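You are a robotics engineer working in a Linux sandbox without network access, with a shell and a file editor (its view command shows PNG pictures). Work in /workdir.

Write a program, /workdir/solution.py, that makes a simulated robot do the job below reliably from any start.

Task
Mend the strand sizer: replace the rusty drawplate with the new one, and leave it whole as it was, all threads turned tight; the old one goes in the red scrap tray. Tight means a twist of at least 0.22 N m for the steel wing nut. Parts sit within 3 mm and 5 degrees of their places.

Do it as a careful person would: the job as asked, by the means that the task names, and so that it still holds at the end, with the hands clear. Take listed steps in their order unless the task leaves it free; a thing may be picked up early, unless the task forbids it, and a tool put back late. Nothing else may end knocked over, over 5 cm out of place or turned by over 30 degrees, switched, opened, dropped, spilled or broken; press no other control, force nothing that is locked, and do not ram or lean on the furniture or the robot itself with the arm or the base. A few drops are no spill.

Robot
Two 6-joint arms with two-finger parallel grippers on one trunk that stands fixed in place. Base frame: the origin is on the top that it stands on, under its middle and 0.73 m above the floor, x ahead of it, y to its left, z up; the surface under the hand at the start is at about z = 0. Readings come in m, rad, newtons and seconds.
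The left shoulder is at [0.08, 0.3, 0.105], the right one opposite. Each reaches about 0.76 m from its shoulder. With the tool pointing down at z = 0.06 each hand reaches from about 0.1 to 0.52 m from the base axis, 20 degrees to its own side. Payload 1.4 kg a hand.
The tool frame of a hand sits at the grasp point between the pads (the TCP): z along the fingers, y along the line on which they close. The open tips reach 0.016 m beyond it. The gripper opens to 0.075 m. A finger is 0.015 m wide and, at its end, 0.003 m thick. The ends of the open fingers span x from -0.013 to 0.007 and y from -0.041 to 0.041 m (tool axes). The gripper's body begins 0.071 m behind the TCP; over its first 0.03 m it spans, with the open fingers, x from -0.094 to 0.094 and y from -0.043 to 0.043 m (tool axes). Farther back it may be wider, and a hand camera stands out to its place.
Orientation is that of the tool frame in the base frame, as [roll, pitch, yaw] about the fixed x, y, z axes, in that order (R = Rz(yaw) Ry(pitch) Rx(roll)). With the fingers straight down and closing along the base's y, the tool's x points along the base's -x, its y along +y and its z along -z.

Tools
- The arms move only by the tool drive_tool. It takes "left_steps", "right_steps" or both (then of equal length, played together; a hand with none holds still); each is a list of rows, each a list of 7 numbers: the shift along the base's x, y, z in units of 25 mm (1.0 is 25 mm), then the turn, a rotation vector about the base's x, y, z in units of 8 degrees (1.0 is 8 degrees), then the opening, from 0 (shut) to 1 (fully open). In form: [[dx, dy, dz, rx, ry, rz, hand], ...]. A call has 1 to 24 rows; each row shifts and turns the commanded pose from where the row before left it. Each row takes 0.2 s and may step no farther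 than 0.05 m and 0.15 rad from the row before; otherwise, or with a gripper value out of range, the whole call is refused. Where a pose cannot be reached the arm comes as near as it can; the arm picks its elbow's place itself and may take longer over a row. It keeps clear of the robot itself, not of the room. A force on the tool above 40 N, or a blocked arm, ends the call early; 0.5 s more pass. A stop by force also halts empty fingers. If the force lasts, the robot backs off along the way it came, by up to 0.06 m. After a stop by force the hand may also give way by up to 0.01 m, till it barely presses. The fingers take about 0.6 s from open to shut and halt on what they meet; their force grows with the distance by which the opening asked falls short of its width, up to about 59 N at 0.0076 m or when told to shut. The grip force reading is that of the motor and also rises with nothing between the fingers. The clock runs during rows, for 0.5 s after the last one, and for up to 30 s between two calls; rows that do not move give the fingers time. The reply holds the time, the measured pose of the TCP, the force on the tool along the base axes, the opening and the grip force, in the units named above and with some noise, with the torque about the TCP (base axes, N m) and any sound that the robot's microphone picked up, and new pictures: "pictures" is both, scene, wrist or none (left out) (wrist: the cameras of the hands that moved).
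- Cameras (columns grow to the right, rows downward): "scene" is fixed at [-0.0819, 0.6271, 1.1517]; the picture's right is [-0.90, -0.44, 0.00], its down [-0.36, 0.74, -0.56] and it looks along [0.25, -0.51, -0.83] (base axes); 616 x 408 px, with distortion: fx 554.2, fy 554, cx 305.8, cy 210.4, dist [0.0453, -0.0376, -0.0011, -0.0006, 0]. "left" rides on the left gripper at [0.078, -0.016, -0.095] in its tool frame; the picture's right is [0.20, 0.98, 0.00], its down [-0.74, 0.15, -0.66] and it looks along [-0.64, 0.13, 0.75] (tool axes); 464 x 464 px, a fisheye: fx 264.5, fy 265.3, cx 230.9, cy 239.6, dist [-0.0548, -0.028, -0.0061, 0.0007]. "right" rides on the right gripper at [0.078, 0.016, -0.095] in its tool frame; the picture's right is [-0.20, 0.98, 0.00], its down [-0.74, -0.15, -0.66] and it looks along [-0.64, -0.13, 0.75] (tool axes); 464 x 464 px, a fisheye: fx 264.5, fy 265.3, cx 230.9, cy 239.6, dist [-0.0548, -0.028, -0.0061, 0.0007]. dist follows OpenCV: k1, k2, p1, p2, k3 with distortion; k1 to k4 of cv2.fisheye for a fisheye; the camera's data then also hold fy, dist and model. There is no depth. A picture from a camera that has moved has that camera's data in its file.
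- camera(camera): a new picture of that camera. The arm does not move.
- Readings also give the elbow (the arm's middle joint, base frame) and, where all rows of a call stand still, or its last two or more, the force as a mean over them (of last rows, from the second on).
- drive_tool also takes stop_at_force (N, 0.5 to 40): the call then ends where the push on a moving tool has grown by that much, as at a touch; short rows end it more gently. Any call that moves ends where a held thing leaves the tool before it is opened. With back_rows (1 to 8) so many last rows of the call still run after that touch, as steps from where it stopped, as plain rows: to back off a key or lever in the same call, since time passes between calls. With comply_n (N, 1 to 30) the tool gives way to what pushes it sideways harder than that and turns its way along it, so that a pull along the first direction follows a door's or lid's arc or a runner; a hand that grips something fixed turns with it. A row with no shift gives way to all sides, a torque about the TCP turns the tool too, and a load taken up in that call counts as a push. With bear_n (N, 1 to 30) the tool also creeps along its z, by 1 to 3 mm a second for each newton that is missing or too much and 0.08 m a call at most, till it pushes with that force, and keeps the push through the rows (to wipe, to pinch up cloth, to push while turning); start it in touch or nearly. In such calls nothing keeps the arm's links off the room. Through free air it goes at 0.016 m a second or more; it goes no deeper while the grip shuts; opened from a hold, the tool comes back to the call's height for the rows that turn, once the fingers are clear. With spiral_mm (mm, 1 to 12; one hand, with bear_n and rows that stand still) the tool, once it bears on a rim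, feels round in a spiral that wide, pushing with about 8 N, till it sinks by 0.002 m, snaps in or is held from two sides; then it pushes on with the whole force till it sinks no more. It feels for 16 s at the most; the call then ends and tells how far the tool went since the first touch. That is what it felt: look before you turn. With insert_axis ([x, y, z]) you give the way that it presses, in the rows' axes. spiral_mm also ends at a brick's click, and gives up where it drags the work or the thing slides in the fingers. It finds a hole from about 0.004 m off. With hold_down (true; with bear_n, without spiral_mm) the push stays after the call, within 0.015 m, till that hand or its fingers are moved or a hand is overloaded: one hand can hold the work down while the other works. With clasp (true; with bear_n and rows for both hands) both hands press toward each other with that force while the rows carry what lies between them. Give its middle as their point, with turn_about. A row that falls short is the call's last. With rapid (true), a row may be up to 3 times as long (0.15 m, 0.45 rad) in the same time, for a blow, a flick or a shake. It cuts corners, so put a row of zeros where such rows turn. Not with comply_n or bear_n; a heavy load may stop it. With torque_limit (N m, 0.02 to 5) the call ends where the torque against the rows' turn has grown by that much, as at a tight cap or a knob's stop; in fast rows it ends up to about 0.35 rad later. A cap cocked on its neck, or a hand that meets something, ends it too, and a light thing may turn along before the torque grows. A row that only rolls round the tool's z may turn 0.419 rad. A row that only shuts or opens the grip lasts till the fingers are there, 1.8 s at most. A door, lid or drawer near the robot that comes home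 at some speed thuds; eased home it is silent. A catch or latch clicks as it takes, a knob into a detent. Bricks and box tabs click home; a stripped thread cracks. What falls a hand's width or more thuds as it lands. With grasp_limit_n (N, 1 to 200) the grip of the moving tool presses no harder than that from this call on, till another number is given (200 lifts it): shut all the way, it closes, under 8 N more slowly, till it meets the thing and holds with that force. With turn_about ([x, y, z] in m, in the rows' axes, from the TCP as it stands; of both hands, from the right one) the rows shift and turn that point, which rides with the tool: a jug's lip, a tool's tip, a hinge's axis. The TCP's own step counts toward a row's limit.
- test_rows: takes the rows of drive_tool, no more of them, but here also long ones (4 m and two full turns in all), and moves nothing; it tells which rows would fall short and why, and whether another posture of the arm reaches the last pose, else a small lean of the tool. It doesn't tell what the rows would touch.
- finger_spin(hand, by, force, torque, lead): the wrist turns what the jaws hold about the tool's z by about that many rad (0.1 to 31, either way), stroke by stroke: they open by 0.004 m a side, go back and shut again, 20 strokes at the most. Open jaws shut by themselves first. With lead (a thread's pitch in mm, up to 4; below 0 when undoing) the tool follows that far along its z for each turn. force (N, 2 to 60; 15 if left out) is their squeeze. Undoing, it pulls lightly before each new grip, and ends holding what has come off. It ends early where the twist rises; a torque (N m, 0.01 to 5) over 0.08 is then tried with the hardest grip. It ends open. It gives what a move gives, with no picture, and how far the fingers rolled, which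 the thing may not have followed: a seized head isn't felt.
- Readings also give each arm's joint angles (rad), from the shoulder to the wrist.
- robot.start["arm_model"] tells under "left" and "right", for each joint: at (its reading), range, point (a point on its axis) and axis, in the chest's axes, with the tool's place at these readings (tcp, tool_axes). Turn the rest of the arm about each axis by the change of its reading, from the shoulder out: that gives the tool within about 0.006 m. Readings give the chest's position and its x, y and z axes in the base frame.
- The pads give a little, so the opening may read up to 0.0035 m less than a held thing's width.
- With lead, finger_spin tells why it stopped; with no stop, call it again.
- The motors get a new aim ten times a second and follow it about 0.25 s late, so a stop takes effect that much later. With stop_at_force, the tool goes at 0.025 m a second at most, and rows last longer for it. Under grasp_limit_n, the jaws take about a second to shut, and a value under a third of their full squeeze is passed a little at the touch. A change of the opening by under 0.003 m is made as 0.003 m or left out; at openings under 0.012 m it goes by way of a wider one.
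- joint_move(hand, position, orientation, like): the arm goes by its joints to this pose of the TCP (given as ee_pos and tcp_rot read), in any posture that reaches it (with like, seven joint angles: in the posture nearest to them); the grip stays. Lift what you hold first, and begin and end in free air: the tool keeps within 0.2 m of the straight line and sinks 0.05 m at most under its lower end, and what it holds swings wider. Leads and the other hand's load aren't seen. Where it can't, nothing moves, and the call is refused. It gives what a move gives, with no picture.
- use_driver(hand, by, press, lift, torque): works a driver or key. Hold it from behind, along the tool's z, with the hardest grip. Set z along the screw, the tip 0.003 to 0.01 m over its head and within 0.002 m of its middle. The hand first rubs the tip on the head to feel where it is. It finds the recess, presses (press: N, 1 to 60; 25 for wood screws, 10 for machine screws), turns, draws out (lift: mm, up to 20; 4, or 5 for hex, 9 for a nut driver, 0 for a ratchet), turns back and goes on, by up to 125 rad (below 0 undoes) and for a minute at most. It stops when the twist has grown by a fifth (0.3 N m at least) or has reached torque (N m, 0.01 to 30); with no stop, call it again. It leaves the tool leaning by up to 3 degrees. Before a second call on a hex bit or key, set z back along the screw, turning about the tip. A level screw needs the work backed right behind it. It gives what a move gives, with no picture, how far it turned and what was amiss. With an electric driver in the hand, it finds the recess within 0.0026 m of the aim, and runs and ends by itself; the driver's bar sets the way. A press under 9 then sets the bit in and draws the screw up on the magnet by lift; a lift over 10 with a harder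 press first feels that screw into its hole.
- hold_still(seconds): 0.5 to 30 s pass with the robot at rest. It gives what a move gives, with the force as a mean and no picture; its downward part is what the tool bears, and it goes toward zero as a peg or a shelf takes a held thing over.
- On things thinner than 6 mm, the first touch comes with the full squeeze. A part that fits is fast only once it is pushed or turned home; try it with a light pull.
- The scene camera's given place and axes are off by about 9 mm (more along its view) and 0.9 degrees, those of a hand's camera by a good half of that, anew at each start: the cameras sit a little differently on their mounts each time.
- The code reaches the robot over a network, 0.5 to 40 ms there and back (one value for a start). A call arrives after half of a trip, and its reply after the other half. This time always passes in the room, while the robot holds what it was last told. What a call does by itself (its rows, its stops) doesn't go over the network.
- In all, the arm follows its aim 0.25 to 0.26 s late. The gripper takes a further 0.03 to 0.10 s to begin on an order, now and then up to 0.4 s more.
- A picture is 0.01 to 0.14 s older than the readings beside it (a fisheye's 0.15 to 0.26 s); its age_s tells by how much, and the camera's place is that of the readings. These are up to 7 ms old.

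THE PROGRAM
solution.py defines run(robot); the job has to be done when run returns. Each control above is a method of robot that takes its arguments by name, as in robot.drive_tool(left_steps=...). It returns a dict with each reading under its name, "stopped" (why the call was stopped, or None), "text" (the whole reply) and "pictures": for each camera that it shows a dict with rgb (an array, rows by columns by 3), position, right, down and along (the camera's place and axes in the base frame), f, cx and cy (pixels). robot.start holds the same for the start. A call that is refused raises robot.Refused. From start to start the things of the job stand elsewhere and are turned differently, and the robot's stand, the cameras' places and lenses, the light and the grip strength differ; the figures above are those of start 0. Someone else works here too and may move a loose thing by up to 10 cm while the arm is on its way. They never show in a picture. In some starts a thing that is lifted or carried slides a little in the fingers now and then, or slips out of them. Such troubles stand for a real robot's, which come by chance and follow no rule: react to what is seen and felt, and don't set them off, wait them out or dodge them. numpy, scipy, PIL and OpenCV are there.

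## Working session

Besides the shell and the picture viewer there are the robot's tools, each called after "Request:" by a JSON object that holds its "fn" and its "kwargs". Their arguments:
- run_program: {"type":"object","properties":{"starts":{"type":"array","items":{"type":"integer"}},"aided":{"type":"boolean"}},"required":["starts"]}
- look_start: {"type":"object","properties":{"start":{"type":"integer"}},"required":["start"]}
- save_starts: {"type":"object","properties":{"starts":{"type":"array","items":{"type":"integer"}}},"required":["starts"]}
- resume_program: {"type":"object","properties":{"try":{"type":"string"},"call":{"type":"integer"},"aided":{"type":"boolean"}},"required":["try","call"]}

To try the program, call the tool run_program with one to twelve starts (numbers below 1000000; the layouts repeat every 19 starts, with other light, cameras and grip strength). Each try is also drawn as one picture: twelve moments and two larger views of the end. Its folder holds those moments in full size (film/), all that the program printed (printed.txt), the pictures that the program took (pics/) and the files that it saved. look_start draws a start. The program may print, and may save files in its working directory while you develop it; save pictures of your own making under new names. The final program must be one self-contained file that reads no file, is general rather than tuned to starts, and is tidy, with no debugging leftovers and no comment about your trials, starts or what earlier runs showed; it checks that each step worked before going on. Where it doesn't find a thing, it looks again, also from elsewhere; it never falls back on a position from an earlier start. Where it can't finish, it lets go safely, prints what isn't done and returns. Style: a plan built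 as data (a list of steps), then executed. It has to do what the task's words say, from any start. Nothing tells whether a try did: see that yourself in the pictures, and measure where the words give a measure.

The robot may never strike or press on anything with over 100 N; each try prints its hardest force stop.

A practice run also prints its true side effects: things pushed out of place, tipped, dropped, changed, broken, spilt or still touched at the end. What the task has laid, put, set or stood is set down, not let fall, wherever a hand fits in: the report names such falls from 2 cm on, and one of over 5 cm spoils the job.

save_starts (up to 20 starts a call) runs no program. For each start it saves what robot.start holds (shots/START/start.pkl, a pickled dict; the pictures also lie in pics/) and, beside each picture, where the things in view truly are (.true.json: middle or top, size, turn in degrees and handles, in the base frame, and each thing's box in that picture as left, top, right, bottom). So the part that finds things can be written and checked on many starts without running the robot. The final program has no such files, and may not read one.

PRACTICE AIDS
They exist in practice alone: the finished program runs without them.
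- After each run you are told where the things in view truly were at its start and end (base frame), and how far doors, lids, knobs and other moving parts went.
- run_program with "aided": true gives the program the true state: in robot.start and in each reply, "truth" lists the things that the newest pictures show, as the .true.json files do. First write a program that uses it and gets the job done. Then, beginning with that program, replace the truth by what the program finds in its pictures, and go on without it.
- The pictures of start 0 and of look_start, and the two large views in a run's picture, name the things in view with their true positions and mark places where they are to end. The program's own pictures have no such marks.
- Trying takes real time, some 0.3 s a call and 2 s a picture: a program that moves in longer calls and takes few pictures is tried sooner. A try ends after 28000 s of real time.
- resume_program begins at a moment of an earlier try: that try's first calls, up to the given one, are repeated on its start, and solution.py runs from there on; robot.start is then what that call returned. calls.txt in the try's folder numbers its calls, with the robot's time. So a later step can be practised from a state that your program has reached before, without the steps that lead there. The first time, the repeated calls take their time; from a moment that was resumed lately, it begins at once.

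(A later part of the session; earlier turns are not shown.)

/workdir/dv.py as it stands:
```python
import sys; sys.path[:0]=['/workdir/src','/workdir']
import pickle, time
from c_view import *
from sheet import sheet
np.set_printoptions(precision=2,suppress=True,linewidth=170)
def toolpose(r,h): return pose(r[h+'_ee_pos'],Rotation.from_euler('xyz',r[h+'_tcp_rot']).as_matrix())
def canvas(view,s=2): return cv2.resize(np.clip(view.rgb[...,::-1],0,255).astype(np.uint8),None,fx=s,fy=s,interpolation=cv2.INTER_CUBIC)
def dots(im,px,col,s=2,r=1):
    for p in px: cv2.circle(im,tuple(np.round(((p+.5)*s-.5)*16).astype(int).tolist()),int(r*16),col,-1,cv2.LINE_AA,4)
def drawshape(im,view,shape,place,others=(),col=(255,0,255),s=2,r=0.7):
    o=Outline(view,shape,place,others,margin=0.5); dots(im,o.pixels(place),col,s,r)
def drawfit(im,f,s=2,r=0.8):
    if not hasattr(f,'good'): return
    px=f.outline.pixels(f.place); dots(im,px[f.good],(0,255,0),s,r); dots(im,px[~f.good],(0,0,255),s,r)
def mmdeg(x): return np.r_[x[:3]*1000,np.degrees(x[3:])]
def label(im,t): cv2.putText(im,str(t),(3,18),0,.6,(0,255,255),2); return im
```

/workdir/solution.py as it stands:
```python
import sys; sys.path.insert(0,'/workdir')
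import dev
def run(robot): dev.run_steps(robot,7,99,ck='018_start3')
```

```bash
cd /workdir && ls && wc -l src/* dev.py && cat solution.py && cat dev.py && cat src/a_geom.py src/b_solids.py
```

```text
__pycache__
ba.py
dev.py
dev0.py
dv.py
ed.py
exp.py
kin.py
pics
runs
shapes_dev.py
sheet.py
shots
show.sh
solution.py
src
start0
t1.py
t2.py
t3.py
t4.py
tmp
vis0.py
      0 src/__pycache__
     80 src/a_geom.py
     69 src/b_solids.py
    229 src/c_view.py
    116 src/d_things.py
    249 src/e_arm.py
    207 src/f_bench.py
    478 src/g_job.py
    112 dev.py
   1540 totalwc: src/__pycache__: Is a directory
```

```bash
cd /workdir && cat src/c_view.py src/d_things.py
```

```text
from b_solids import *  # dev


# ---------------------------------------------------------------- pictures

CELL, SPAN = 2.5 * MM, 0.55
GRID = np.stack(np.meshgrid(*[np.arange(-SPAN, SPAN, CELL)] * 2, [0.0]), axis=-1)[:, :, 0]


class View:
    """One picture with its lens. `pose` and `doubt` tell where the camera was, `blinds` what is in its way."""

    def __init__(self, shot):
        self.fisheye = shot.get("model") == "fisheye"
        self.focal = np.array([shot["f"], shot.get("fy", shot["f"])])
        self.centre = np.array([shot["cx"], shot["cy"]])
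        self.dist = np.array(shot.get("dist", np.zeros(5)), float)
        axes = np.column_stack([shot["right"], shot["down"], shot["along"]])
        self.read = pose(shot["position"], Rotation.from_matrix(axes).as_matrix())
        self.pose, self.doubt, self.blinds = self.read, spread(10 * MM, DEG), []
        self.rgb = np.asarray(shot["rgb"], np.float32)
        self.size = np.array(self.rgb.shape[1::-1])
        lit = (cv2.blur(self.rgb.max(2), (5, 5)) > 14).astype(np.uint8)
        rim = cv2.convexHull(cv2.findNonZero(lit))
        self.field = cv2.erode(cv2.fillConvexPoly(np.zeros_like(lit), rim, 1), np.ones((11, 11), np.uint8),
                               borderValue=0)
        self.rgb *= 110 / np.median(self.rgb[self.field > 0])
        logs = np.log(cv2.GaussianBlur(self.rgb, (0, 0), 0.8) + 8)
        self.tint = np.dstack([logs[..., 0] - logs[..., 1], logs[..., 2] - logs[..., 1]])
        self.tint -= np.median(self.tint[self.field > 0], axis=0).clip(-0.15, 0.15)
        self.smooth = cv2.GaussianBlur(self.rgb, (0, 0), 0.6)

    def project(self, points):
        """Pixels of points that are given in the camera's frame."""
        k, flat, depth = self.dist, points[..., :2], points[..., 2:]
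        if self.fisheye:
            radius = np.linalg.norm(flat, axis=-1, keepdims=True) + 1e-12
            angle = np.minimum(np.arctan2(radius, depth), 1.3)
            flat = flat / radius * angle * np.polyval([*k[3::-1], 1], angle ** 2)
        else:
            flat = flat / np.maximum(depth, 1e-3)
            square = np.minimum((flat ** 2).sum(-1, keepdims=True), 1)
            flat = (flat * (np.polyval([k[4], k[1], k[0], 1], square) + 2 * (flat @ k[[3, 2]])[..., None])
                    + square * k[[3, 2]])
        return flat * self.focal + self.centre

    def rays(self, pixels):
        undo = cv2.fisheye.undistortPoints if self.fisheye else cv2.undistortPoints
        flat = undo(((pixels - self.centre) / self.focal).reshape(-1, 1, 2), np.eye(3), self.dist)
        return unit(np.column_stack([flat.reshape(-1, 2), np.ones(len(flat))]))

    @staticmethod
    def sample(image, pixels):
        grid = pixels.reshape(-1, pixels.shape[-2], 2).astype(np.float32)
        values = cv2.remap(image, grid, None, cv2.INTER_LINEAR, borderMode=cv2.BORDER_REPLICATE)
        return values.reshape(pixels.shape[:-1] + image.shape[2:])

    def shows(self, pixels):
        return (self.sample(self.field, pixels) > 0) & (abs(pixels / self.size - 0.5) < 0.495).all(-1)

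    def coloured(self, colour):
        """Which pixels have one of the bright colours."""
        tint = np.array(TINT[colour])
        share = self.tint @ tint / (tint @ tint)
        aside = abs(self.tint @ (tint[::-1] * [1, -1])) / (tint @ tint)
        return ((share > 0.5) & (aside < 0.3 * share + 0.05)).astype(np.uint8)

    def overhead(self, image, height=0.0):
        """An image of this view, laid on a level plane and seen from above, on the cells of GRID."""
        seen = carry(inv(self.pose), GRID + EZ * height)
        pixels = self.project(seen)
        return self.sample(image, pixels) * (self.shows(pixels) & (seen[..., 2] > 0.5 * np.linalg.norm(seen, axis=-1)))


def cast(things, rays):
    """Depth and colour of what rays from the camera meet; things are (shape, pose in the camera's frame)."""
    depth, colour = np.full(len(rays), np.inf), np.zeros(len(rays), int)
    for shape, place in things:
        reach, piece = shape.cast(inv(place)[:3, 3], rays @ place[:3, :3])
        colour = np.where(reach < depth, shape.colour[piece], colour)
        depth = np.minimum(depth, reach)
    return depth, colour


class Outline:
    """Points on the edges of a shape that the camera should see, and the colours on their two sides."""

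    def __init__(self, view, shape, place, others=(), most=1000, margin=3.0):
        edges, share = shape.outline(inv(place)[:3, 3], 2.5 / view.focal[0], most)
        a, b = shape.corners[shape.ends[edges, 0]], shape.corners[shape.ends[edges, 1]]
        points = a + share[:, None] * (b - a)
        seen = carry(place, points)
        pixels = view.project(seen)
        along = unit(view.project(carry(place, points + 0.2 * MM * unit(b - a))) - pixels)
        across = along[:, ::-1] * [-1, 1]
        keep = view.shows(pixels) & (seen[:, 2] > 0.01) if len(edges) else np.zeros(0, bool)
        colours = np.zeros((2, len(edges)), int)
        if keep.any():
            things, distance = [(shape, place), *others], np.linalg.norm(seen, axis=1)
            keep &= cast(things, unit(seen))[0] > distance - 0.5 * MM
            for side, sign in enumerate((-1, 1)):
                colours[side] = cast(things, view.rays(pixels + sign * 1.2 * across))[1]
                if others:
                    keep &= cast(others, view.rays(pixels + sign * margin * across))[0] > distance - 6 * MM
        self.view, self.edges, self.share = view, edges[keep], share[keep]
        self.points, self.across, self.colours = points[keep], across[keep], colours[:, keep]
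        mirror = (self.colours == COLOURS.index("steel")).any(0)
        self.step = (TINTS[self.colours[1]] - TINTS[self.colours[0]]) * ~mirror[:, None]
        black = self.colours == COLOURS.index("black")
        self.rise = black[0] * 1.0 - black[1]
        self.border = self.colours[0] != self.colours[1]

    def pixels(self, place):
        return self.view.project(carry(place, self.points))

    def profile(self, image, pixels, offsets):
        along = self.across[:, ::-1] * [-1, 1]
        line = pixels[:, None] + offsets[:, None] * self.across[:, None]
        return sum(self.view.sample(image, line + t * along[:, None]) for t in (-1.3, 0, 1.3)) / 3

    def evidence(self, pixels, reach):
        """For offsets across each edge point: how much the picture there looks like that edge (0 to 1)."""
        offsets = np.arange(-reach - 2, reach + 2.1, 0.5)
        rgb, tint = (self.profile(image, pixels, offsets) for image in (self.view.smooth, self.view.tint))
        slope = rgb[:, 6:-2] - rgb[:, 2:-6]
        level = (rgb[:, 8:] + rgb[:, :-8]).mean(2) / 2
        contrast = np.linalg.norm(slope, axis=2) / (level + 30)
        score = contrast / (contrast + 0.25)
        size = np.linalg.norm(self.step, axis=1)
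        agree = ((tint[:, 8:] - tint[:, :-8]) * self.step[:, None]).sum(2) / (size[:, None] ** 2 + 1e-6)
        score = np.where(size[:, None] > 0.2, (0.4 + 0.6 * score) * (agree * 1.6).clip(0, 1), 0.8 * score)
        score *= (self.rise[:, None] * slope.sum(2) >= 0) | (size[:, None] > 0.2)
        return offsets[4:-4], score, contrast

    def find(self, pixels, reach):
        """Offset (px) of the picture's edge from each point, and the trust in it."""
        offsets, score, contrast = self.evidence(pixels, reach + 0.5)
        peak = (contrast[:, 1:-1] >= contrast[:, :-2]) & (contrast[:, 1:-1] > contrast[:, 2:])
        merit = peak * score[:, 1:-1] * np.exp(-0.5 * (offsets[1:-1] / (0.8 * reach)) ** 2)
        rows, best = np.arange(len(pixels)), merit.argmax(1) + 1
        before, at, after = (contrast[rows, best + k] for k in (-1, 0, 1))
        fine = (0.25 * (before - after) / np.minimum(before - 2 * at + after, -1e-6)).clip(-0.25, 0.25)
        trust = np.where(merit.max(1) > 0, ((score[rows, best] - 0.12) / 0.4).clip(0, 1), 0)
        return offsets[best] + fine, trust

    def slopes(self, place):
        """How each point's offset changes with a small motion of the shape in its own frame."""
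        here = self.pixels(place)
        return np.column_stack([((self.pixels(place @ motion(d)) - here) * self.across).sum(1)
                                for d in np.eye(6) * 1e-5]) / 1e-5


class Fit:
    """Moves a shape till its edges lie on the picture's. `doubt` is the covariance of its pose (own frame)."""

    def __init__(self, view, shape, place, doubt, others=(), reaches=(8, 5, 3, 2, 1.5)):
        start, stiff = place, np.linalg.inv(doubt)
        self.place, self.info, self.match, self.count = place, np.zeros((6, 6)), 0.0, 0
        for reach in reaches:
            self.outline = line = Outline(view, shape, place, others, margin=min(reach, 4) + 1)
            if len(line.points) < 8:
                return
            found, trust = line.find(line.pixels(place), reach)
            slopes, astray = line.slopes(place), six_of(inv(start) @ place)
            step = np.zeros(6)
            for scale in np.maximum(reach * np.array([0.7, 0.5, 0.35, 0.25, 0.25]), 0.45):
                weight = trust / (1 + ((found - slopes @ step) / scale) ** 2) ** 2 / max(1.5, reach) ** 2
                info = slopes.T @ (weight[:, None] * slopes)
                step = np.linalg.solve(info + stiff, slopes.T @ (weight * found) - stiff @ astray)
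            place = place @ motion(step)
        self.miss, self.trust = found - slopes @ step, trust
        self.good = (abs(self.miss) < 0.9) & (trust > 0.2)
        self.place, self.info, self.count = place, info, int(self.good.sum())
        self.match = self.good[line.border].mean() if line.border.any() else 0.0


def spread(shift, turn):
    return np.diag(np.r_[np.broadcast_to(shift, 3), np.broadcast_to(turn, 3)] ** 2)


def adjoint(frame):
    """Maps a small motion given in `frame` to the same motion given in its parent."""
    turn, out = frame[:3, :3], np.zeros((6, 6))
    out[:3, :3] = out[3:, 3:] = turn
    out[:3, 3:] = np.cross(frame[:3, 3], turn.T).T
    return out


def moved_doubt(frame, doubt):
    return adjoint(frame) @ doubt @ adjoint(frame).T


def likeness(line, places):
    """How well an outline lies on the picture at each of many poses; the closer the poses, the finer the test."""
    view = line.view
    pixels = view.project(np.einsum("nij,mj->nmi", places[:, :3, :3], line.points) + places[:, None, :3, 3])
    width = np.clip(0.5 * (pixels * line.across).sum(2).std(0).mean(), 1.5, 9)
    out, back = pixels + width * line.across, pixels - width * line.across
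    size = (line.step ** 2).sum(1)
    tinted = size > 0.04
    score = np.zeros(pixels.shape[:2])
    if tinted.any():
        change = view.sample(view.tint, out[:, tinted]) - view.sample(view.tint, back[:, tinted])
        score[:, tinted] = (1.4 * (change * line.step[tinted]).sum(2) / size[tinted]).clip(0, 1)
    if not tinted.all():
        a, b = (view.sample(view.smooth, side[:, ~tinted]).mean(2) for side in (out, back))
        change = (a - b) / ((a + b) / 2 + 30)
        change = np.where(line.rise[~tinted] != 0, change * line.rise[~tinted], 0.6 * abs(change)).clip(0)
        score[:, ~tinted] = change / (change + 0.15)
    return score.mean(1)


def search(view, shape, place, doubt, others=(), rounds=5, tries=900):
    """A rough pose from a wide doubt: random poses are drawn ever closer round the best of the last draw."""
    chance = np.random.default_rng(0)
    start, stiff, mean, scatter = place, np.linalg.inv(doubt), np.zeros(6), doubt
    for _ in range(rounds):
        line = Outline(view, shape, place, others, most=400)
        if len(line.points) < 8:
            break
        for _ in range(2):
            sixes = mean + chance.standard_normal((tries, 6)) @ np.linalg.cholesky(scatter).T
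            moves = np.tile(np.eye(4), (tries, 1, 1))
            moves[:, :3, 3], moves[:, :3, :3] = sixes[:, :3], rot(sixes[:, 3:])
            score = likeness(line, start @ moves) - 0.002 * ((sixes @ stiff) * sixes).sum(1)
            best = sixes[np.argsort(-score)[:tries // 25]]
            mean, scatter = best[:tries // 75].mean(0), 1.3 * np.cov(best.T) + 1e-4 * doubt
        place = start @ motion(mean)
    return place
from c_view import *  # dev


# ---------------------------------------------------------------- the things of the job (mm)
# The sizer's frame serves as the room's: its origin is on the bench under the sizer's middle, y runs along the
# clamp bar to the left, z up. A loose part's origin is the middle of its underside.

STUD_Y, STUD_TOP, POST_TOP, THREAD_TOP, PITCH = 74 * MM, 125 * MM, 80 * MM, 117.5 * MM, 1.25 * MM
TIP = 15.5 * MM


def chamfered(x, y, z, cut):
    return box(both(x), both(y - cut), (z,)) + box(both(x - cut), both(y), (z,))


def placed(pieces, place):
    return [(carry(place, np.array(corners) * MM) / MM, colour) for corners, colour in pieces]


FRAME = [(box(both(44.8), both(124.9), (1.5, 22.2)), "wood")]
FRAME += [(box(both(16.8), (47 * s, 91.7 * s), (22.2, 80)), "wood") for s in (-1, 1)]
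STUDS = [(drum(4, (80, 122), 74 * s, 12) + drum(2.7, (125,), 74 * s, 12), "steel") for s in (-1, 1)]
BAR = [(box(both(16.9), both(91.8), (0, 15.5)), "green")]
COLLAR = [(drum(10.7, (0, 14)), "brass")]
WING = [(8, 1), (14, 2.5), (24.2, 15), (24.2, 20), (21.5, 22.7), (14, 22), (8, 12)]
NUT = [(drum(9.5, (0, 12)), "steel")]
NUT += [([(r * s, y, z) for r, z in WING for y in both(1.7)], "steel") for s in (-1, 1)]
BORE = [(drum(4.4, (11, 12.1)), "black")]
OLD_PLATE, NEW_PLATE = ([(box(both(1.5), both(55), (0, 55)), colour)] for colour in ("rust", "steel"))
RACK = [(box(both(24.9), both(75), (0, 5)), "wood")]
RACK += [(box((2 * s, 13.8 * s), both(57.7), (5, 20.5)), "wood") for s in (-1, 1)]
RACKED = pose(EZ * 6 * MM)
TRAY = [(chamfered(57.7, 83, 1, 7) + chamfered(60.1, 84.6, 28, 7), "red")]
ROBOT = [(drum(45, (0, 70)), "black"), (drum(26, (70, 600)), "black")]
ROBOT += [(box((15, 105), (255 * s, 345 * s), (0, 240)), "black") for s in (-1, 1)]
ROBOT += [(box((22, 98), (198 * s, 402 * s), (0, 5)), "black") for s in (-1, 1)]

# A finger's cross-sections in the tool's frame: z, x from, x to, y from, y to.
FINGER = np.array([(15.4, -6.7, 5.1, 0, 2.9), (-10.7, -29.2, 5.1, 0.6, 7.35), (-54.4, -61.6, 5.5, 3.6, 25.1)])
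PALM = Shape((box((-90, 15), both(75), (-130, -50)), "black"))


def finger_cuts(gap, side, sections=FINGER):
    return [box((a, b), side * (gap / MM / 2 + np.array([c, d])), (z,)) for z, a, b, c, d in sections]


def fingers(gap):
    cuts = [finger_cuts(gap, side) for side in (-1, 1)]
    return Shape(*[(finger[k] + finger[k + 1], "black") for finger in cuts for k in (0, 1)])


def hand_points(gap):
    """Points all over the hand's lower parts, in the tool's frame: fingers, body and camera."""
    sections = np.vstack([np.linspace(FINGER[0], FINGER[1], 3), np.linspace(FINGER[1], FINGER[2], 4)[1:]])
    points = [point for side in (-1, 1) for cut in finger_cuts(gap, side, sections) for point in cut]
    points += box(np.linspace(-94, 7, 6), np.linspace(-50, 50, 6), (-66, -100))
    points += box((35, 62, 92), (-30, 0, 30), (-82,))
    return np.array(points) * MM


class Thing:
    """Something on the bench: its shape, and its pose if that is known."""

    def __init__(self, name, pieces, place=None):
        self.name, self.pieces, self.shape, self.place = name, pieces, Shape(*pieces), place
        self.colour = pieces[0][1]
        self.low, self.high = (np.array([edge(corners, axis=0) for corners, _ in pieces]) * MM for edge in (np.min, np.max))
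        self.size = self.high.max(0) - self.low.min(0)
        # A nut mirrors what is round it and has thin wings: less of it shows, and only at the right turn.
        self.likeness, self.wobble = (0.42, np.arange(-20, 21, 10) * DEG) if pieces is NUT else (0.6, [0])

    def distance(self, points):
        """How far points are from the boxes round the thing's pieces."""
        inside = carry(inv(self.place), points)[..., None, :]
        return np.linalg.norm(inside - inside.clip(self.low, self.high), axis=-1).min(-1)


class Part(Thing):
    """A part that belongs at `home`, and is free of the sizer once its underside is above `entry`.

    The fingers take it across its `width`, at one of its `grasps`: poses of the tool in the part's frame.
    """

    def __init__(self, name, pieces, home, entry, width, grasps):
        super().__init__(name, pieces, pose(home))
        self.home, self.entry, self.width, self.grasps = pose(home), entry, width, grasps
        self.opening = width + 21 * MM
        self.mounted, self.round = True, self.size.max() < 0.06
        corners = self.shape.corners
        self.points = np.linspace(corners, corners * (1, -1, 1), 1 if self.round else 15).reshape(-1, 3)


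def grasps_across(hold):
    """Grasps across a long part: at its middle or a little aside, upright or leaning along it."""
    return [downward((0, -way * aside * MM, hold), way * np.pi / 2, lean * DEG, way * np.pi / 2)
            for way in (-1, 1) for aside in (0, 15) for lean in (0, 5, 10, 15)]


def nut(name, y):
    grasps = [downward(EZ * 19.5 * MM, yaw) for yaw in (0, np.pi)]
    part = Part(name, NUT, (0, y, 110 * MM), STUD_TOP, 19 * MM, grasps)
    part.place = part.home @ spin(np.pi / 2)
    return part


def collar(name, y):
    grasps = [downward(EZ * 18.5 * MM, yaw * DEG) for yaw in range(0, 360, 30)]
    return Part(name, COLLAR, (0, y, 96 * MM), STUD_TOP, 21.4 * MM, grasps)


def bar(name):
    return Part(name, BAR, (0, 0, POST_TOP), STUD_TOP, 34 * MM, grasps_across(19.5 * MM))


def plate(name, pieces):
    return Part(name, pieces, (0, 0, 24.3 * MM), POST_TOP, 3 * MM, grasps_across(50 * MM))
```

```bash
cd /workdir && cat src/e_arm.py src/f_bench.py
```

```text
from d_things import *  # dev


# ---------------------------------------------------------------- the arms

MOST_ROLL = 125 * DEG


class Trouble(Exception):
    """A step did not come out as it should."""


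class Chain:
    """The joints of one arm, as the robot describes them."""

    USED = [0, 1, 3, 4, 5, 6]

    def __init__(self, model, chest):
        self.zero, self.range = (np.array(model[key])[self.USED] for key in ("at", "range"))
        self.points = carry(chest, np.array(model["point"])[self.USED])
        self.axes = unit(np.array(model["axis"])[self.USED] @ chest[:3, :3].T)
        self.tool = chest @ pose(model["tcp"], Rotation.from_matrix(np.transpose(model["tool_axes"])).as_matrix())

    def forward(self, angles):
        """The tool's pose, and how it moves with each joint."""
        frame, axes, points = np.eye(4), [], []
        for turn, axis, point in zip(rot(self.axes * (angles - self.zero)[:, None]), self.axes, self.points):
            axes.append(frame[:3, :3] @ axis)
            points.append(carry(frame, point))
            frame = frame @ pose(point - turn @ point, turn)
        frame = frame @ self.tool
        return frame, np.hstack([np.cross(axes, frame[:3, 3] - points), axes]).T

    def inverse(self, goal, angles):
        for _ in range(40):
            frame, rates = self.forward(angles)
            miss = np.r_[goal[:3, 3] - frame[:3, 3], rotvec(goal[:3, :3] @ frame[:3, :3].T)]
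            if abs(miss).max() < 2e-5:
                return angles
            step = np.linalg.solve(rates.T @ rates + 1e-6 * np.eye(6), rates.T @ miss)
            angles = angles + step * min(1, 0.4 / abs(step).max())
        return None

    def leeway(self, angles):
        return -1.0 if angles is None else min((angles - self.range[:, 0]).min(), (self.range[:, 1] - angles).min())


class Arm:
    """One arm. It learns from its pictures how its true pose in the sizer's frame differs from its readings."""

    STAND, OFFSET, SAG, MOUNT, PLAY = slice(0, 6), slice(6, 12), slice(12, 15), slice(15, 21), slice(21, 27)
    PLAY_SIZE = np.array([0.15, 0.12, 0.2, 0.3, 0.3, 0.3]) * DEG

    def __init__(self, robot, side):
        start = robot.start
        self.robot, self.side, self.stand = robot, side, pose()
        self.chain = Chain(start["arm_model"][side], pose(start["chest position"], np.transpose(start["chest axes"])))
        self.state = np.zeros(27)
        self.state[self.SAG] = 0.0, 0.09, 0.0
        self.doubt = np.diag(np.r_[np.zeros(6), np.full(6, 2 * DEG), np.full(3, 0.05), np.full(3, 4.5 * MM),
                                   np.full(3, 0.35 * DEG), self.PLAY_SIZE] ** 2)
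        self.angles = np.array(start[side + "_joint angles"])[Chain.USED]
        self.take(start)
        self.aim, self.grip = self.reading, 1.0
        self.load, self.held, self.resting = None, None, False
        self.mount = inv(self.reading) @ View(start["pictures"][side]).read

    # ---- where the hand is

    def anchor(self, sizer, doubt):
        """From now on, reckon in the frame of the sizer, which has about this pose in the base frame."""
        self.stand = inv(sizer)
        self.doubt[self.STAND, self.STAND] = doubt

    def take(self, reply):
        """Note the readings of a reply."""
        side = self.side
        self.reply = reply
        self.reading = pose(reply[side + "_ee_pos"], Rotation.from_euler("xyz", reply[side + "_tcp_rot"]).as_matrix())
        self.gap = reply[side + "_finger_gap"]
        self.force = self.stand[:3, :3] @ reply[side + "_wrist_force"]
        self.torque = self.stand[:3, :3] @ reply[side + "_ft_torque"]
        rough = np.array(reply[side + "_joint angles"])[Chain.USED]
        exact = self.chain.inverse(self.reading, rough)
        angles = rough if exact is None else exact
        kept = np.ones(27)
        kept[self.PLAY] = np.exp(-abs(angles - self.angles) / 0.25 - 0.02)
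        self.state, self.doubt = kept * self.state, np.outer(kept, kept) * self.doubt
        self.doubt[self.PLAY, self.PLAY] += np.diag((1 - kept[self.PLAY] ** 2) * self.PLAY_SIZE ** 2)
        self.angles = angles

    def bend(self, state, angles):
        """How far the joints truly are from their readings."""
        levers = -self.chain.forward(angles)[1][2, 1:4]
        return state[self.OFFSET] + state[self.PLAY] + np.r_[0, state[self.SAG] * (levers - 0.15), 0, 0]

    def tool_at(self, state, angles):
        return motion(state[self.STAND]) @ self.stand @ self.chain.forward(angles + self.bend(state, angles))[0]

    def camera_at(self, state):
        return self.tool_at(state, self.angles) @ motion(state[self.MOUNT]) @ self.mount

    def hand_at(self, state):
        """The tool's pose in the camera's frame."""
        return inv(motion(state[self.MOUNT]) @ self.mount)

    tool = property(lambda self: self.tool_at(self.state, self.angles))
    camera = property(lambda self: self.camera_at(self.state))
    hand = property(lambda self: self.hand_at(self.state))
    shoulder = property(lambda self: carry(motion(self.state[self.STAND]) @ self.stand, self.chain.points[0]))

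    def rates(self, predict, state):
        back = inv(predict(state))
        return np.column_stack([six_of(back @ predict(state + d)) for d in np.eye(27) * 1e-5]) / 1e-5

    def expect(self, predict):
        """A pose that follows from the state, and its doubt."""
        rates = self.rates(predict, self.state)
        return predict(self.state), rates @ self.doubt @ rates.T + spread(0.1 * MM, 0.03 * DEG)

    def learn(self, predict, fit):
        """Correct the state by a pose that was measured in a picture."""
        noise = np.linalg.inv(fit.info + np.linalg.inv(spread(0.1, 1.0))) + spread(0.1 * MM, 0.03 * DEG)
        state = self.state
        for _ in range(3):
            rates = self.rates(predict, state)
            gain = self.doubt @ rates.T @ np.linalg.inv(rates @ self.doubt @ rates.T + noise)
            state = self.state + gain @ (six_of(inv(predict(state)) @ fit.place) + rates @ (state - self.state))
        doubt = self.doubt - gain @ rates @ self.doubt
        self.state, self.doubt = state, (doubt + doubt.T) / 2

    # ---- moving

    def azimuth(self, point):
        return heading(np.asarray(point) - self.shoulder)

    def polar(self, tool):
        """A tool pose as azimuth and radius round the shoulder, roll, and the two parts of its lean."""
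        azimuth, lean = self.azimuth(tool[:3, 3]), np.cross(-EZ, tool[:3, 2])
        lean = unit(lean) * slant(tool)
        roll = wrap(heading(rot(-lean) @ -tool[:3, 0]) - azimuth)
        return np.array([azimuth, np.linalg.norm((tool[:3, 3] - self.shoulder)[:2]), roll, *lean[:2]])

    def at_polar(self, height, azimuth, radius, roll=0.0, *lean):
        at = np.r_[self.shoulder[:2] + radius * np.array([np.cos(azimuth), np.sin(azimuth)]), height]
        return pose(at, rot([*(lean or (0, 0)), 0]) @ downward(at, azimuth + roll)[:3, :3])

    def drawn_in(self, height, azimuth, roll):
        """A pose close to the shoulder; azimuth and roll count toward the robot's middle."""
        inward = 1 if self.side == "right" else -1
        return self.at_polar(height, heading(self.stand[:3, 0]) + inward * azimuth, 0.2, inward * roll)

    def solve(self, goal):
        """The joint readings at which the tool truly has this pose, or None."""
        azimuth, _, roll = self.polar(goal)[:3]
        seed = np.array([(azimuth - heading(self.stand[:3, 0])) * np.sign(self.chain.axes[0, 2]), 0.1, 1.7, 1.2,
                         np.pi / 2, roll * np.sign(self.chain.axes[5, 2])])
        true = self.chain.inverse(inv(motion(self.state[self.STAND]) @ self.stand) @ goal, seed)
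        return None if true is None else true - self.bend(self.state, true - self.bend(self.state, true))

    def eased(self, goal):
        """A pose, leaning outward no more than it takes to reach it, and the joint readings for it."""
        lean, (outward, radius, roll) = 0.0, self.polar(goal)[:3]
        while lean < 30 * DEG and abs(roll) < MOST_ROLL and radius < 0.6:
            leaning = pose(goal[:3, 3], tilt(lean, outward) @ goal[:3, :3])
            angles = self.solve(leaning)
            lack = 0.02 - self.chain.leeway(angles)
            if lack <= 0:
                return leaning, angles
            lean += min(0.45 * lack + 0.1 * DEG, 6 * DEG)
        raise Trouble(f"the {self.side} arm does not reach a pose")

    def strain(self, goal):
        """The lean that the arm would have to add to reach a pose."""
        try:
            return np.linalg.norm(rotvec(self.eased(goal)[0] @ inv(goal)))
        except Trouble:
            return np.inf

    def aim_for(self, goal):
        return self.chain.forward(self.eased(goal)[1])[0]

    def drive(self, aims, grips=None, picture=False, **options):
        """Play commanded poses, one a row. Tells why the call stopped, or None."""
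        grips = grips or [self.grip] * len(aims)
        for first in range(0, len(aims), 24):
            rows, at = [], self.aim
            for aim, grip in zip(aims[first:first + 24], grips[first:]):
                step = np.r_[aim[:3, 3] - at[:3, 3], rotvec(aim @ inv(at))].round(4)  # the robot takes no finer steps
                at = pose(at[:3, 3] + step[:3], rot(step[3:]) @ at[:3, :3])
                rows.append([*(step[:3] / 0.025), *(step[3:] / (8 * DEG)), float(grip)])
            shots = {"pictures": "wrist"} if picture and first + 24 >= len(aims) else {}
            self.take(self.robot.drive_tool(**{self.side + "_steps": rows}, **shots, **options))
            self.grip = rows[-1][6]
            cut = self.reply["stopped"] or "out of reach" in self.reply["text"]
            self.aim = self.reading if cut else at
            if cut:
                return self.reply["stopped"] or "out of reach"
        return None

    @staticmethod
    def line(start, end, stride):
        """Commanded poses on the straight way between two. A mere roll may go in longer rows."""
        shift, turn = end[:3, 3] - start[:3, 3], rotvec(end @ inv(start))
        way, angle = np.linalg.norm(shift), np.linalg.norm(turn)
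        off_axis = np.linalg.norm(np.cross(turn, start[:3, 2]))
        count = min(max(way / stride, angle / 0.145), max(way / (1.3 * MM), angle / 0.41, off_axis / (2 * DEG)))
        count = max(1, int(np.ceil(count)))
        return [pose(start[:3, 3] + shift * t, rot(turn * t) @ start[:3, :3]) for t in np.arange(1, count + 1) / count]

    def way(self, start, goals, stride=0.035):
        aims = [start]
        for goal in goals:
            aims += self.line(aims[-1], self.aim_for(goal), stride)
        return aims[1:]

    def move(self, *goals, stride=0.035, **options):
        return self.drive(self.way(self.aim, goals, stride), **options)

    def creep(self, goal, stride=0.01, **options):
        """A short move that allows for how far the soft joints now trail their command."""
        lag = (self.aim[:3, 3] - self.reading[:3, 3]).clip(-3 * MM, 3 * MM)
        twist = rotvec(self.aim @ inv(self.reading)).clip(-DEG, DEG)
        aim = self.aim_for(goal)
        return self.drive(self.line(self.aim, pose(aim[:3, 3] + lag, rot(twist) @ aim[:3, :3]), stride), **options)

    def miss(self, goal):
        """How far the tool is from a pose, with 1 rad counted as 0.06 m."""
        return np.linalg.norm(six_of(inv(self.eased(goal)[0]) @ self.tool) * np.repeat([1, 0.06], 3))

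    def settle(self, goal, within=0.7 * MM):
        for _ in range(5):
            if self.miss(goal) < within:
                return
            self.unhindered(self.creep(goal))

    def unhindered(self, stopped):
        if stopped:
            raise Trouble(f"the {self.side} arm was stopped: {stopped}")

    def relax(self):
        """Take the command back to where the tool is, so that it presses on nothing."""
        self.drive(self.line(self.aim, self.reading, 0.01))

    def open(self, *gaps, **options):
        return self.drive([self.aim] * len(gaps), [np.clip(gap / 0.075, 0, 1) for gap in gaps], **options)

    def picture(self):
        return View(self.robot.camera(camera=self.side)["pictures"][self.side])
from e_arm import *  # dev


# ---------------------------------------------------------------- what is known of the bench

def on_top(shift, turn, rise=0.3 * MM):
    """The doubt of a thing that stands on a level top."""
    return spread(np.array([shift, shift, rise]), np.array([0.2 * DEG, 0.2 * DEG, turn]))


def upright(place):
    return pose(place[:3, 3]) @ spin(heading(place[:3, 0]))


def at_cells(cells, points):
    """The values of a map of the bench under these points."""
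    index = np.round((points[..., :2] + SPAN) / CELL).astype(int).clip(0, len(cells) - 1)
    return cells[index[..., 1], index[..., 0]]


def bare_cells(view):
    """The cells that show nothing but the bench's plain top."""
    level = cv2.GaussianBlur(view.rgb.mean(2), (0, 0), 1.0)
    grey = np.linalg.norm(view.tint, axis=2) < 0.13
    near = view.overhead(level * grey)[np.linalg.norm(GRID, axis=2) < 0.2]
    if (near > 60).sum() < 200:
        return np.zeros(GRID.shape[:2], bool)
    usual = np.median(near[near > 60])
    ripple = cv2.morphologyEx(level, cv2.MORPH_GRADIENT, np.ones((3, 3), np.uint8))
    plain = grey & (level > 0.6 * usual) & (level < 1.3 * usual) & (ripple < 0.14 * usual)
    flat = view.overhead(plain.astype(np.uint8)) * (np.linalg.norm(GRID - view.pose[:3, 3], axis=2) < 2.2 * view.pose[2, 3])
    return cv2.morphologyEx(flat, cv2.MORPH_OPEN, np.ones((9, 9), np.uint8)) > 0


def patches(view, mask, height):
    """The patches of a mask, laid on a level plane: the middle, the long axis (as y) and the sides of each."""
    flat = cv2.morphologyEx(view.overhead(mask, height), cv2.MORPH_CLOSE, np.ones((3, 3), np.uint8))
    for contour in cv2.findContours(flat, cv2.RETR_EXTERNAL, cv2.CHAIN_APPROX_SIMPLE)[0]:
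        middle, sides, angle = cv2.minAreaRect(contour)
        yaw = wrap(angle * DEG + (sides[0] > sides[1]) * np.pi / 2, np.pi)
        yield pose([*(np.array(middle) * CELL - SPAN), 0]) @ spin(yaw), (np.sort(sides) + 1) * CELL


def match(view, shape, seen, doubt, others, wide):
    """Fit a shape near a pose in the camera's frame. On a small shape, edges are sought close by only."""
    reaches = (8, 5, 3, 2, 1.5) if np.ptp(shape.corners, axis=0).max() > 0.06 else (4, 3, 2, 1.5)
    return Fit(view, shape, search(view, shape, seen, doubt, others) if wide else seen, doubt, others, reaches)


def sighting(view, shape, place, doubt, others, wide=False):
    """Fit a shape near a pose on the bench. The fit's `found` is the pose at which it is seen."""
    seen = inv(view.pose) @ place
    doubt = doubt + moved_doubt(inv(seen), view.doubt)
    others = view.blinds + [(other.shape, inv(view.pose) @ other.place) for other in others]
    fit = match(view, shape, seen, doubt, others, wide)
    fit.found = view.pose @ fit.place
    return fit


def best_of(fits, least):
    return max((fit for fit in fits if fit.match >= least and fit.count >= 15), key=lambda fit: fit.match, default=None)


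def spot(view, shape, colour, height, size, others=(), least=0.6):
    """Look for a shape anywhere in a picture, starting from the patches of a colour that have about this size."""
    guesses = [(abs(np.log(sides / size)).sum(), place) for place, sides in patches(view, view.coloured(colour), height)
               if 0.45 * size[1] < sides[1] < 1.6 * size[1] + 0.02 and 0.4 * size[0] < sides[0] < 2.5 * size[0] + 0.02
               and not any(other.colour == colour and other.distance(place[:3, 3]) < 8 * MM for other in others)]
    return best_of((sighting(view, shape, place, on_top(4 * MM + 0.05 * size[1], 6 * DEG), others, wide=True)
                    for _, place in sorted(guesses, key=lambda guess: guess[0])[:3]), least)


class Bench:
    """Where the things are, in the sizer's frame, and which cells of the bench were seen bare."""

    def __init__(self):
        self.sizer, self.robot = Thing("sizer", FRAME + STUDS), Thing("robot", ROBOT, pose())
        self.tray, self.rack = Thing("scrap tray", TRAY), Thing("plate rack", RACK)
        parts = [nut("right wing nut", -STUD_Y), nut("left wing nut", STUD_Y), collar("right collar", -STUD_Y),
                 collar("left collar", STUD_Y), bar("clamp bar"), plate("rusty plate", OLD_PLATE),
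                 plate("new plate", NEW_PLATE)]
        self.parts = {part.name: part for part in parts}
        self.new = self.parts["new plate"]
        self.new.place, self.new.mounted, self.racked = None, False, True
        self.bare = np.zeros(GRID.shape[:2], bool)

    def things(self, *but):
        things = [self.sizer, self.tray, self.rack, *self.parts.values()] if self.sizer.place is not None else []
        return [thing for thing in things if thing.place is not None and thing not in but]

    def landmark(self):
        """The sizer with the parts on it that cannot turn, as one shape, and all other things."""
        fixed = [part for part in self.parts.values() if part.mounted and part.pieces is not NUT]
        pieces = [piece for part in fixed for piece in placed(part.pieces, part.place)]
        return Shape(*self.sizer.pieces, *pieces), self.things(self.sizer, *fixed)

    def clearance(self, points, *but):
        return min(thing.distance(points).min() for thing in [self.robot, *self.things(*but)])

    def charted(self):
        """The cells of which it is known what stands there."""
        near = [thing.distance(GRID + EZ * thing.low[0, 2]) < 30 * MM for thing in self.things() if thing.place[2, 3] < 0.01]
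        return np.any([cv2.dilate(self.bare.astype(np.uint8), np.ones((5, 5), np.uint8)), *near], axis=0)

    def elbow_room(self, reserved):
        """How far each cell is from all that is not bare bench, or too close to a loose part."""
        free = self.bare & (self.robot.distance(GRID) > 15 * MM)
        for thing in self.things() + reserved:
            if thing.place[2, 3] < 0.01:
                free &= thing.distance(GRID) > (30 * MM if isinstance(thing, Part) else 5 * MM)
        return cv2.distanceTransform(free.astype(np.uint8), cv2.DIST_L2, 5) * CELL

    # ---- seeing

    @staticmethod
    def know_fingers(arm, view):
        """Learn from the fingers in a picture how the camera sits on the hand."""
        hand, doubt = arm.expect(arm.hand_at)
        fit = match(view, fingers(arm.gap), hand, doubt, [(PALM, hand)], np.trace(doubt[:3, :3]) > (2 * MM) ** 2)
        if fit.match > 0.6:
            arm.learn(arm.hand_at, fit)

    def look(self, arm):
        """Take a hand picture, and learn from it where the hand is and how it holds its load."""
        view = arm.picture()
        if arm.gap > 0.07:
            self.know_fingers(arm, view)
        view.blinds = [(fingers(arm.gap), arm.hand), (PALM, arm.hand)]
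        view.pose, view.doubt = arm.expect(arm.camera_at)
        if arm.load:
            self.feel(arm, view)
            view.blinds.append((arm.load.shape, arm.hand @ arm.held))
        if self.sizer.place is not None:
            self.locate(arm, view)
            self.bare |= bare_cells(view)
        return view

    def locate(self, arm, view):
        shape, others = self.landmark()
        unsure = np.trace(view.doubt[:3, :3]) > (4 * MM) ** 2
        for wide in (True,) if unsure else (False, True):
            fit = sighting(view, shape, pose(), spread(0.5 * MM, 0.2 * DEG), others, wide)
            view.located = fit.match > 0.6 and fit.count > 80
            if view.located:
                arm.learn(lambda state: inv(arm.camera_at(state)), fit)
                view.pose, view.doubt = arm.expect(arm.camera_at)
            if view.located or len(fit.outline.points) < 100:
                return

    def feel(self, arm, view):
        """See how the load sits in the fingers: as it did, or else slid down and swung."""
        part, seen = arm.load, arm.hand @ arm.held
        others = view.blinds + [(thing.shape, inv(view.pose) @ thing.place) for thing in self.things()]
        for slid, (along, down, swing) in enumerate([(0.7, 0.25, 0.7), (1.5, 4, 6)]):
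            doubt = spread(np.array([along, 0.4, down]) * MM, np.array([0.5, swing, 4 if part.round else 0.7]) * DEG)
            doubt = moved_doubt(pose(turn=inv(arm.held)), doubt)
            fit = best_of((match(view, part.shape, seen @ spin(turn), doubt, others, slid) for turn in part.wobble),
                          part.likeness)
            view.felt = fit is not None and (slid or np.linalg.norm((fit.place - seen)[:3, 3]) < 1.6 * MM)
            if view.felt:
                arm.held = inv(arm.hand) @ fit.place
                return

    def outfit(self, thing):
        """What to look for to find a thing, and what else is about: the rack and its plate count as one."""
        if self.racked and thing in (self.rack, self.new):
            return self.rack, Shape(*RACK, *placed(NEW_PLATE, RACKED)), self.things(self.rack, self.new)
        return thing, Shape(*NUT, *BORE) if thing.pieces is NUT else thing.shape, self.things(thing)

    def note(self, thing, fit):
        if fit:
            thing.place = upright(fit.found)
            if self.racked and thing is self.rack:
                self.new.place = thing.place @ RACKED
        return fit is not None

    def follow(self, view, thing):
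        """Look for a thing about where it was."""
        thing, shape, others = self.outfit(thing)
        for wide in (False, True):
            doubt = on_top(8 * MM, 6 * DEG, 3 * MM) if wide else on_top(2 * MM, 2 * DEG, MM)
            fits = (sighting(view, shape, thing.place @ spin(turn), doubt, others, wide) for turn in thing.wobble)
            if self.note(thing, best_of(fits, thing.likeness)):
                return True
        return False

    def find(self, view, thing):
        """Look for a thing anywhere in a picture."""
        thing, shape, others = self.outfit(thing)
        return self.note(thing, spot(view, shape, thing.colour, 0.6 * thing.size[2], np.sort(thing.size[:2]), others))

    def seated(self, view, part):
        """Whether a part is seen to sit in its place."""
        doubt = spread(np.array([0.5, 0.5, 2]) * MM, np.array([1.5, 1.5, 1]) * DEG)
        fit = best_of((sighting(view, part.shape, part.home, doubt, self.things(part), wide) for wide in (False, True)),
                      part.likeness)
        if fit:
            part.place = fit.found
        return fit is not None and abs(carry(fit.found, part.points) - carry(part.home, part.points)).max() < 2.5 * MM

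    def follow_nut(self, view, part, turns=range(0, 180, 10)):
        """See how a nut stands on its stud."""
        doubt = on_top(0.3 * MM, 5 * DEG, 2 * MM)
        fit = best_of((sighting(view, part.shape, part.place @ spin(turn * DEG), doubt, self.things(part)) for turn in turns), part.likeness)
        if fit:
            part.place = pose([*part.home[:2, 3], fit.found[2, 3]], upright(fit.found))
        return fit is not None
```

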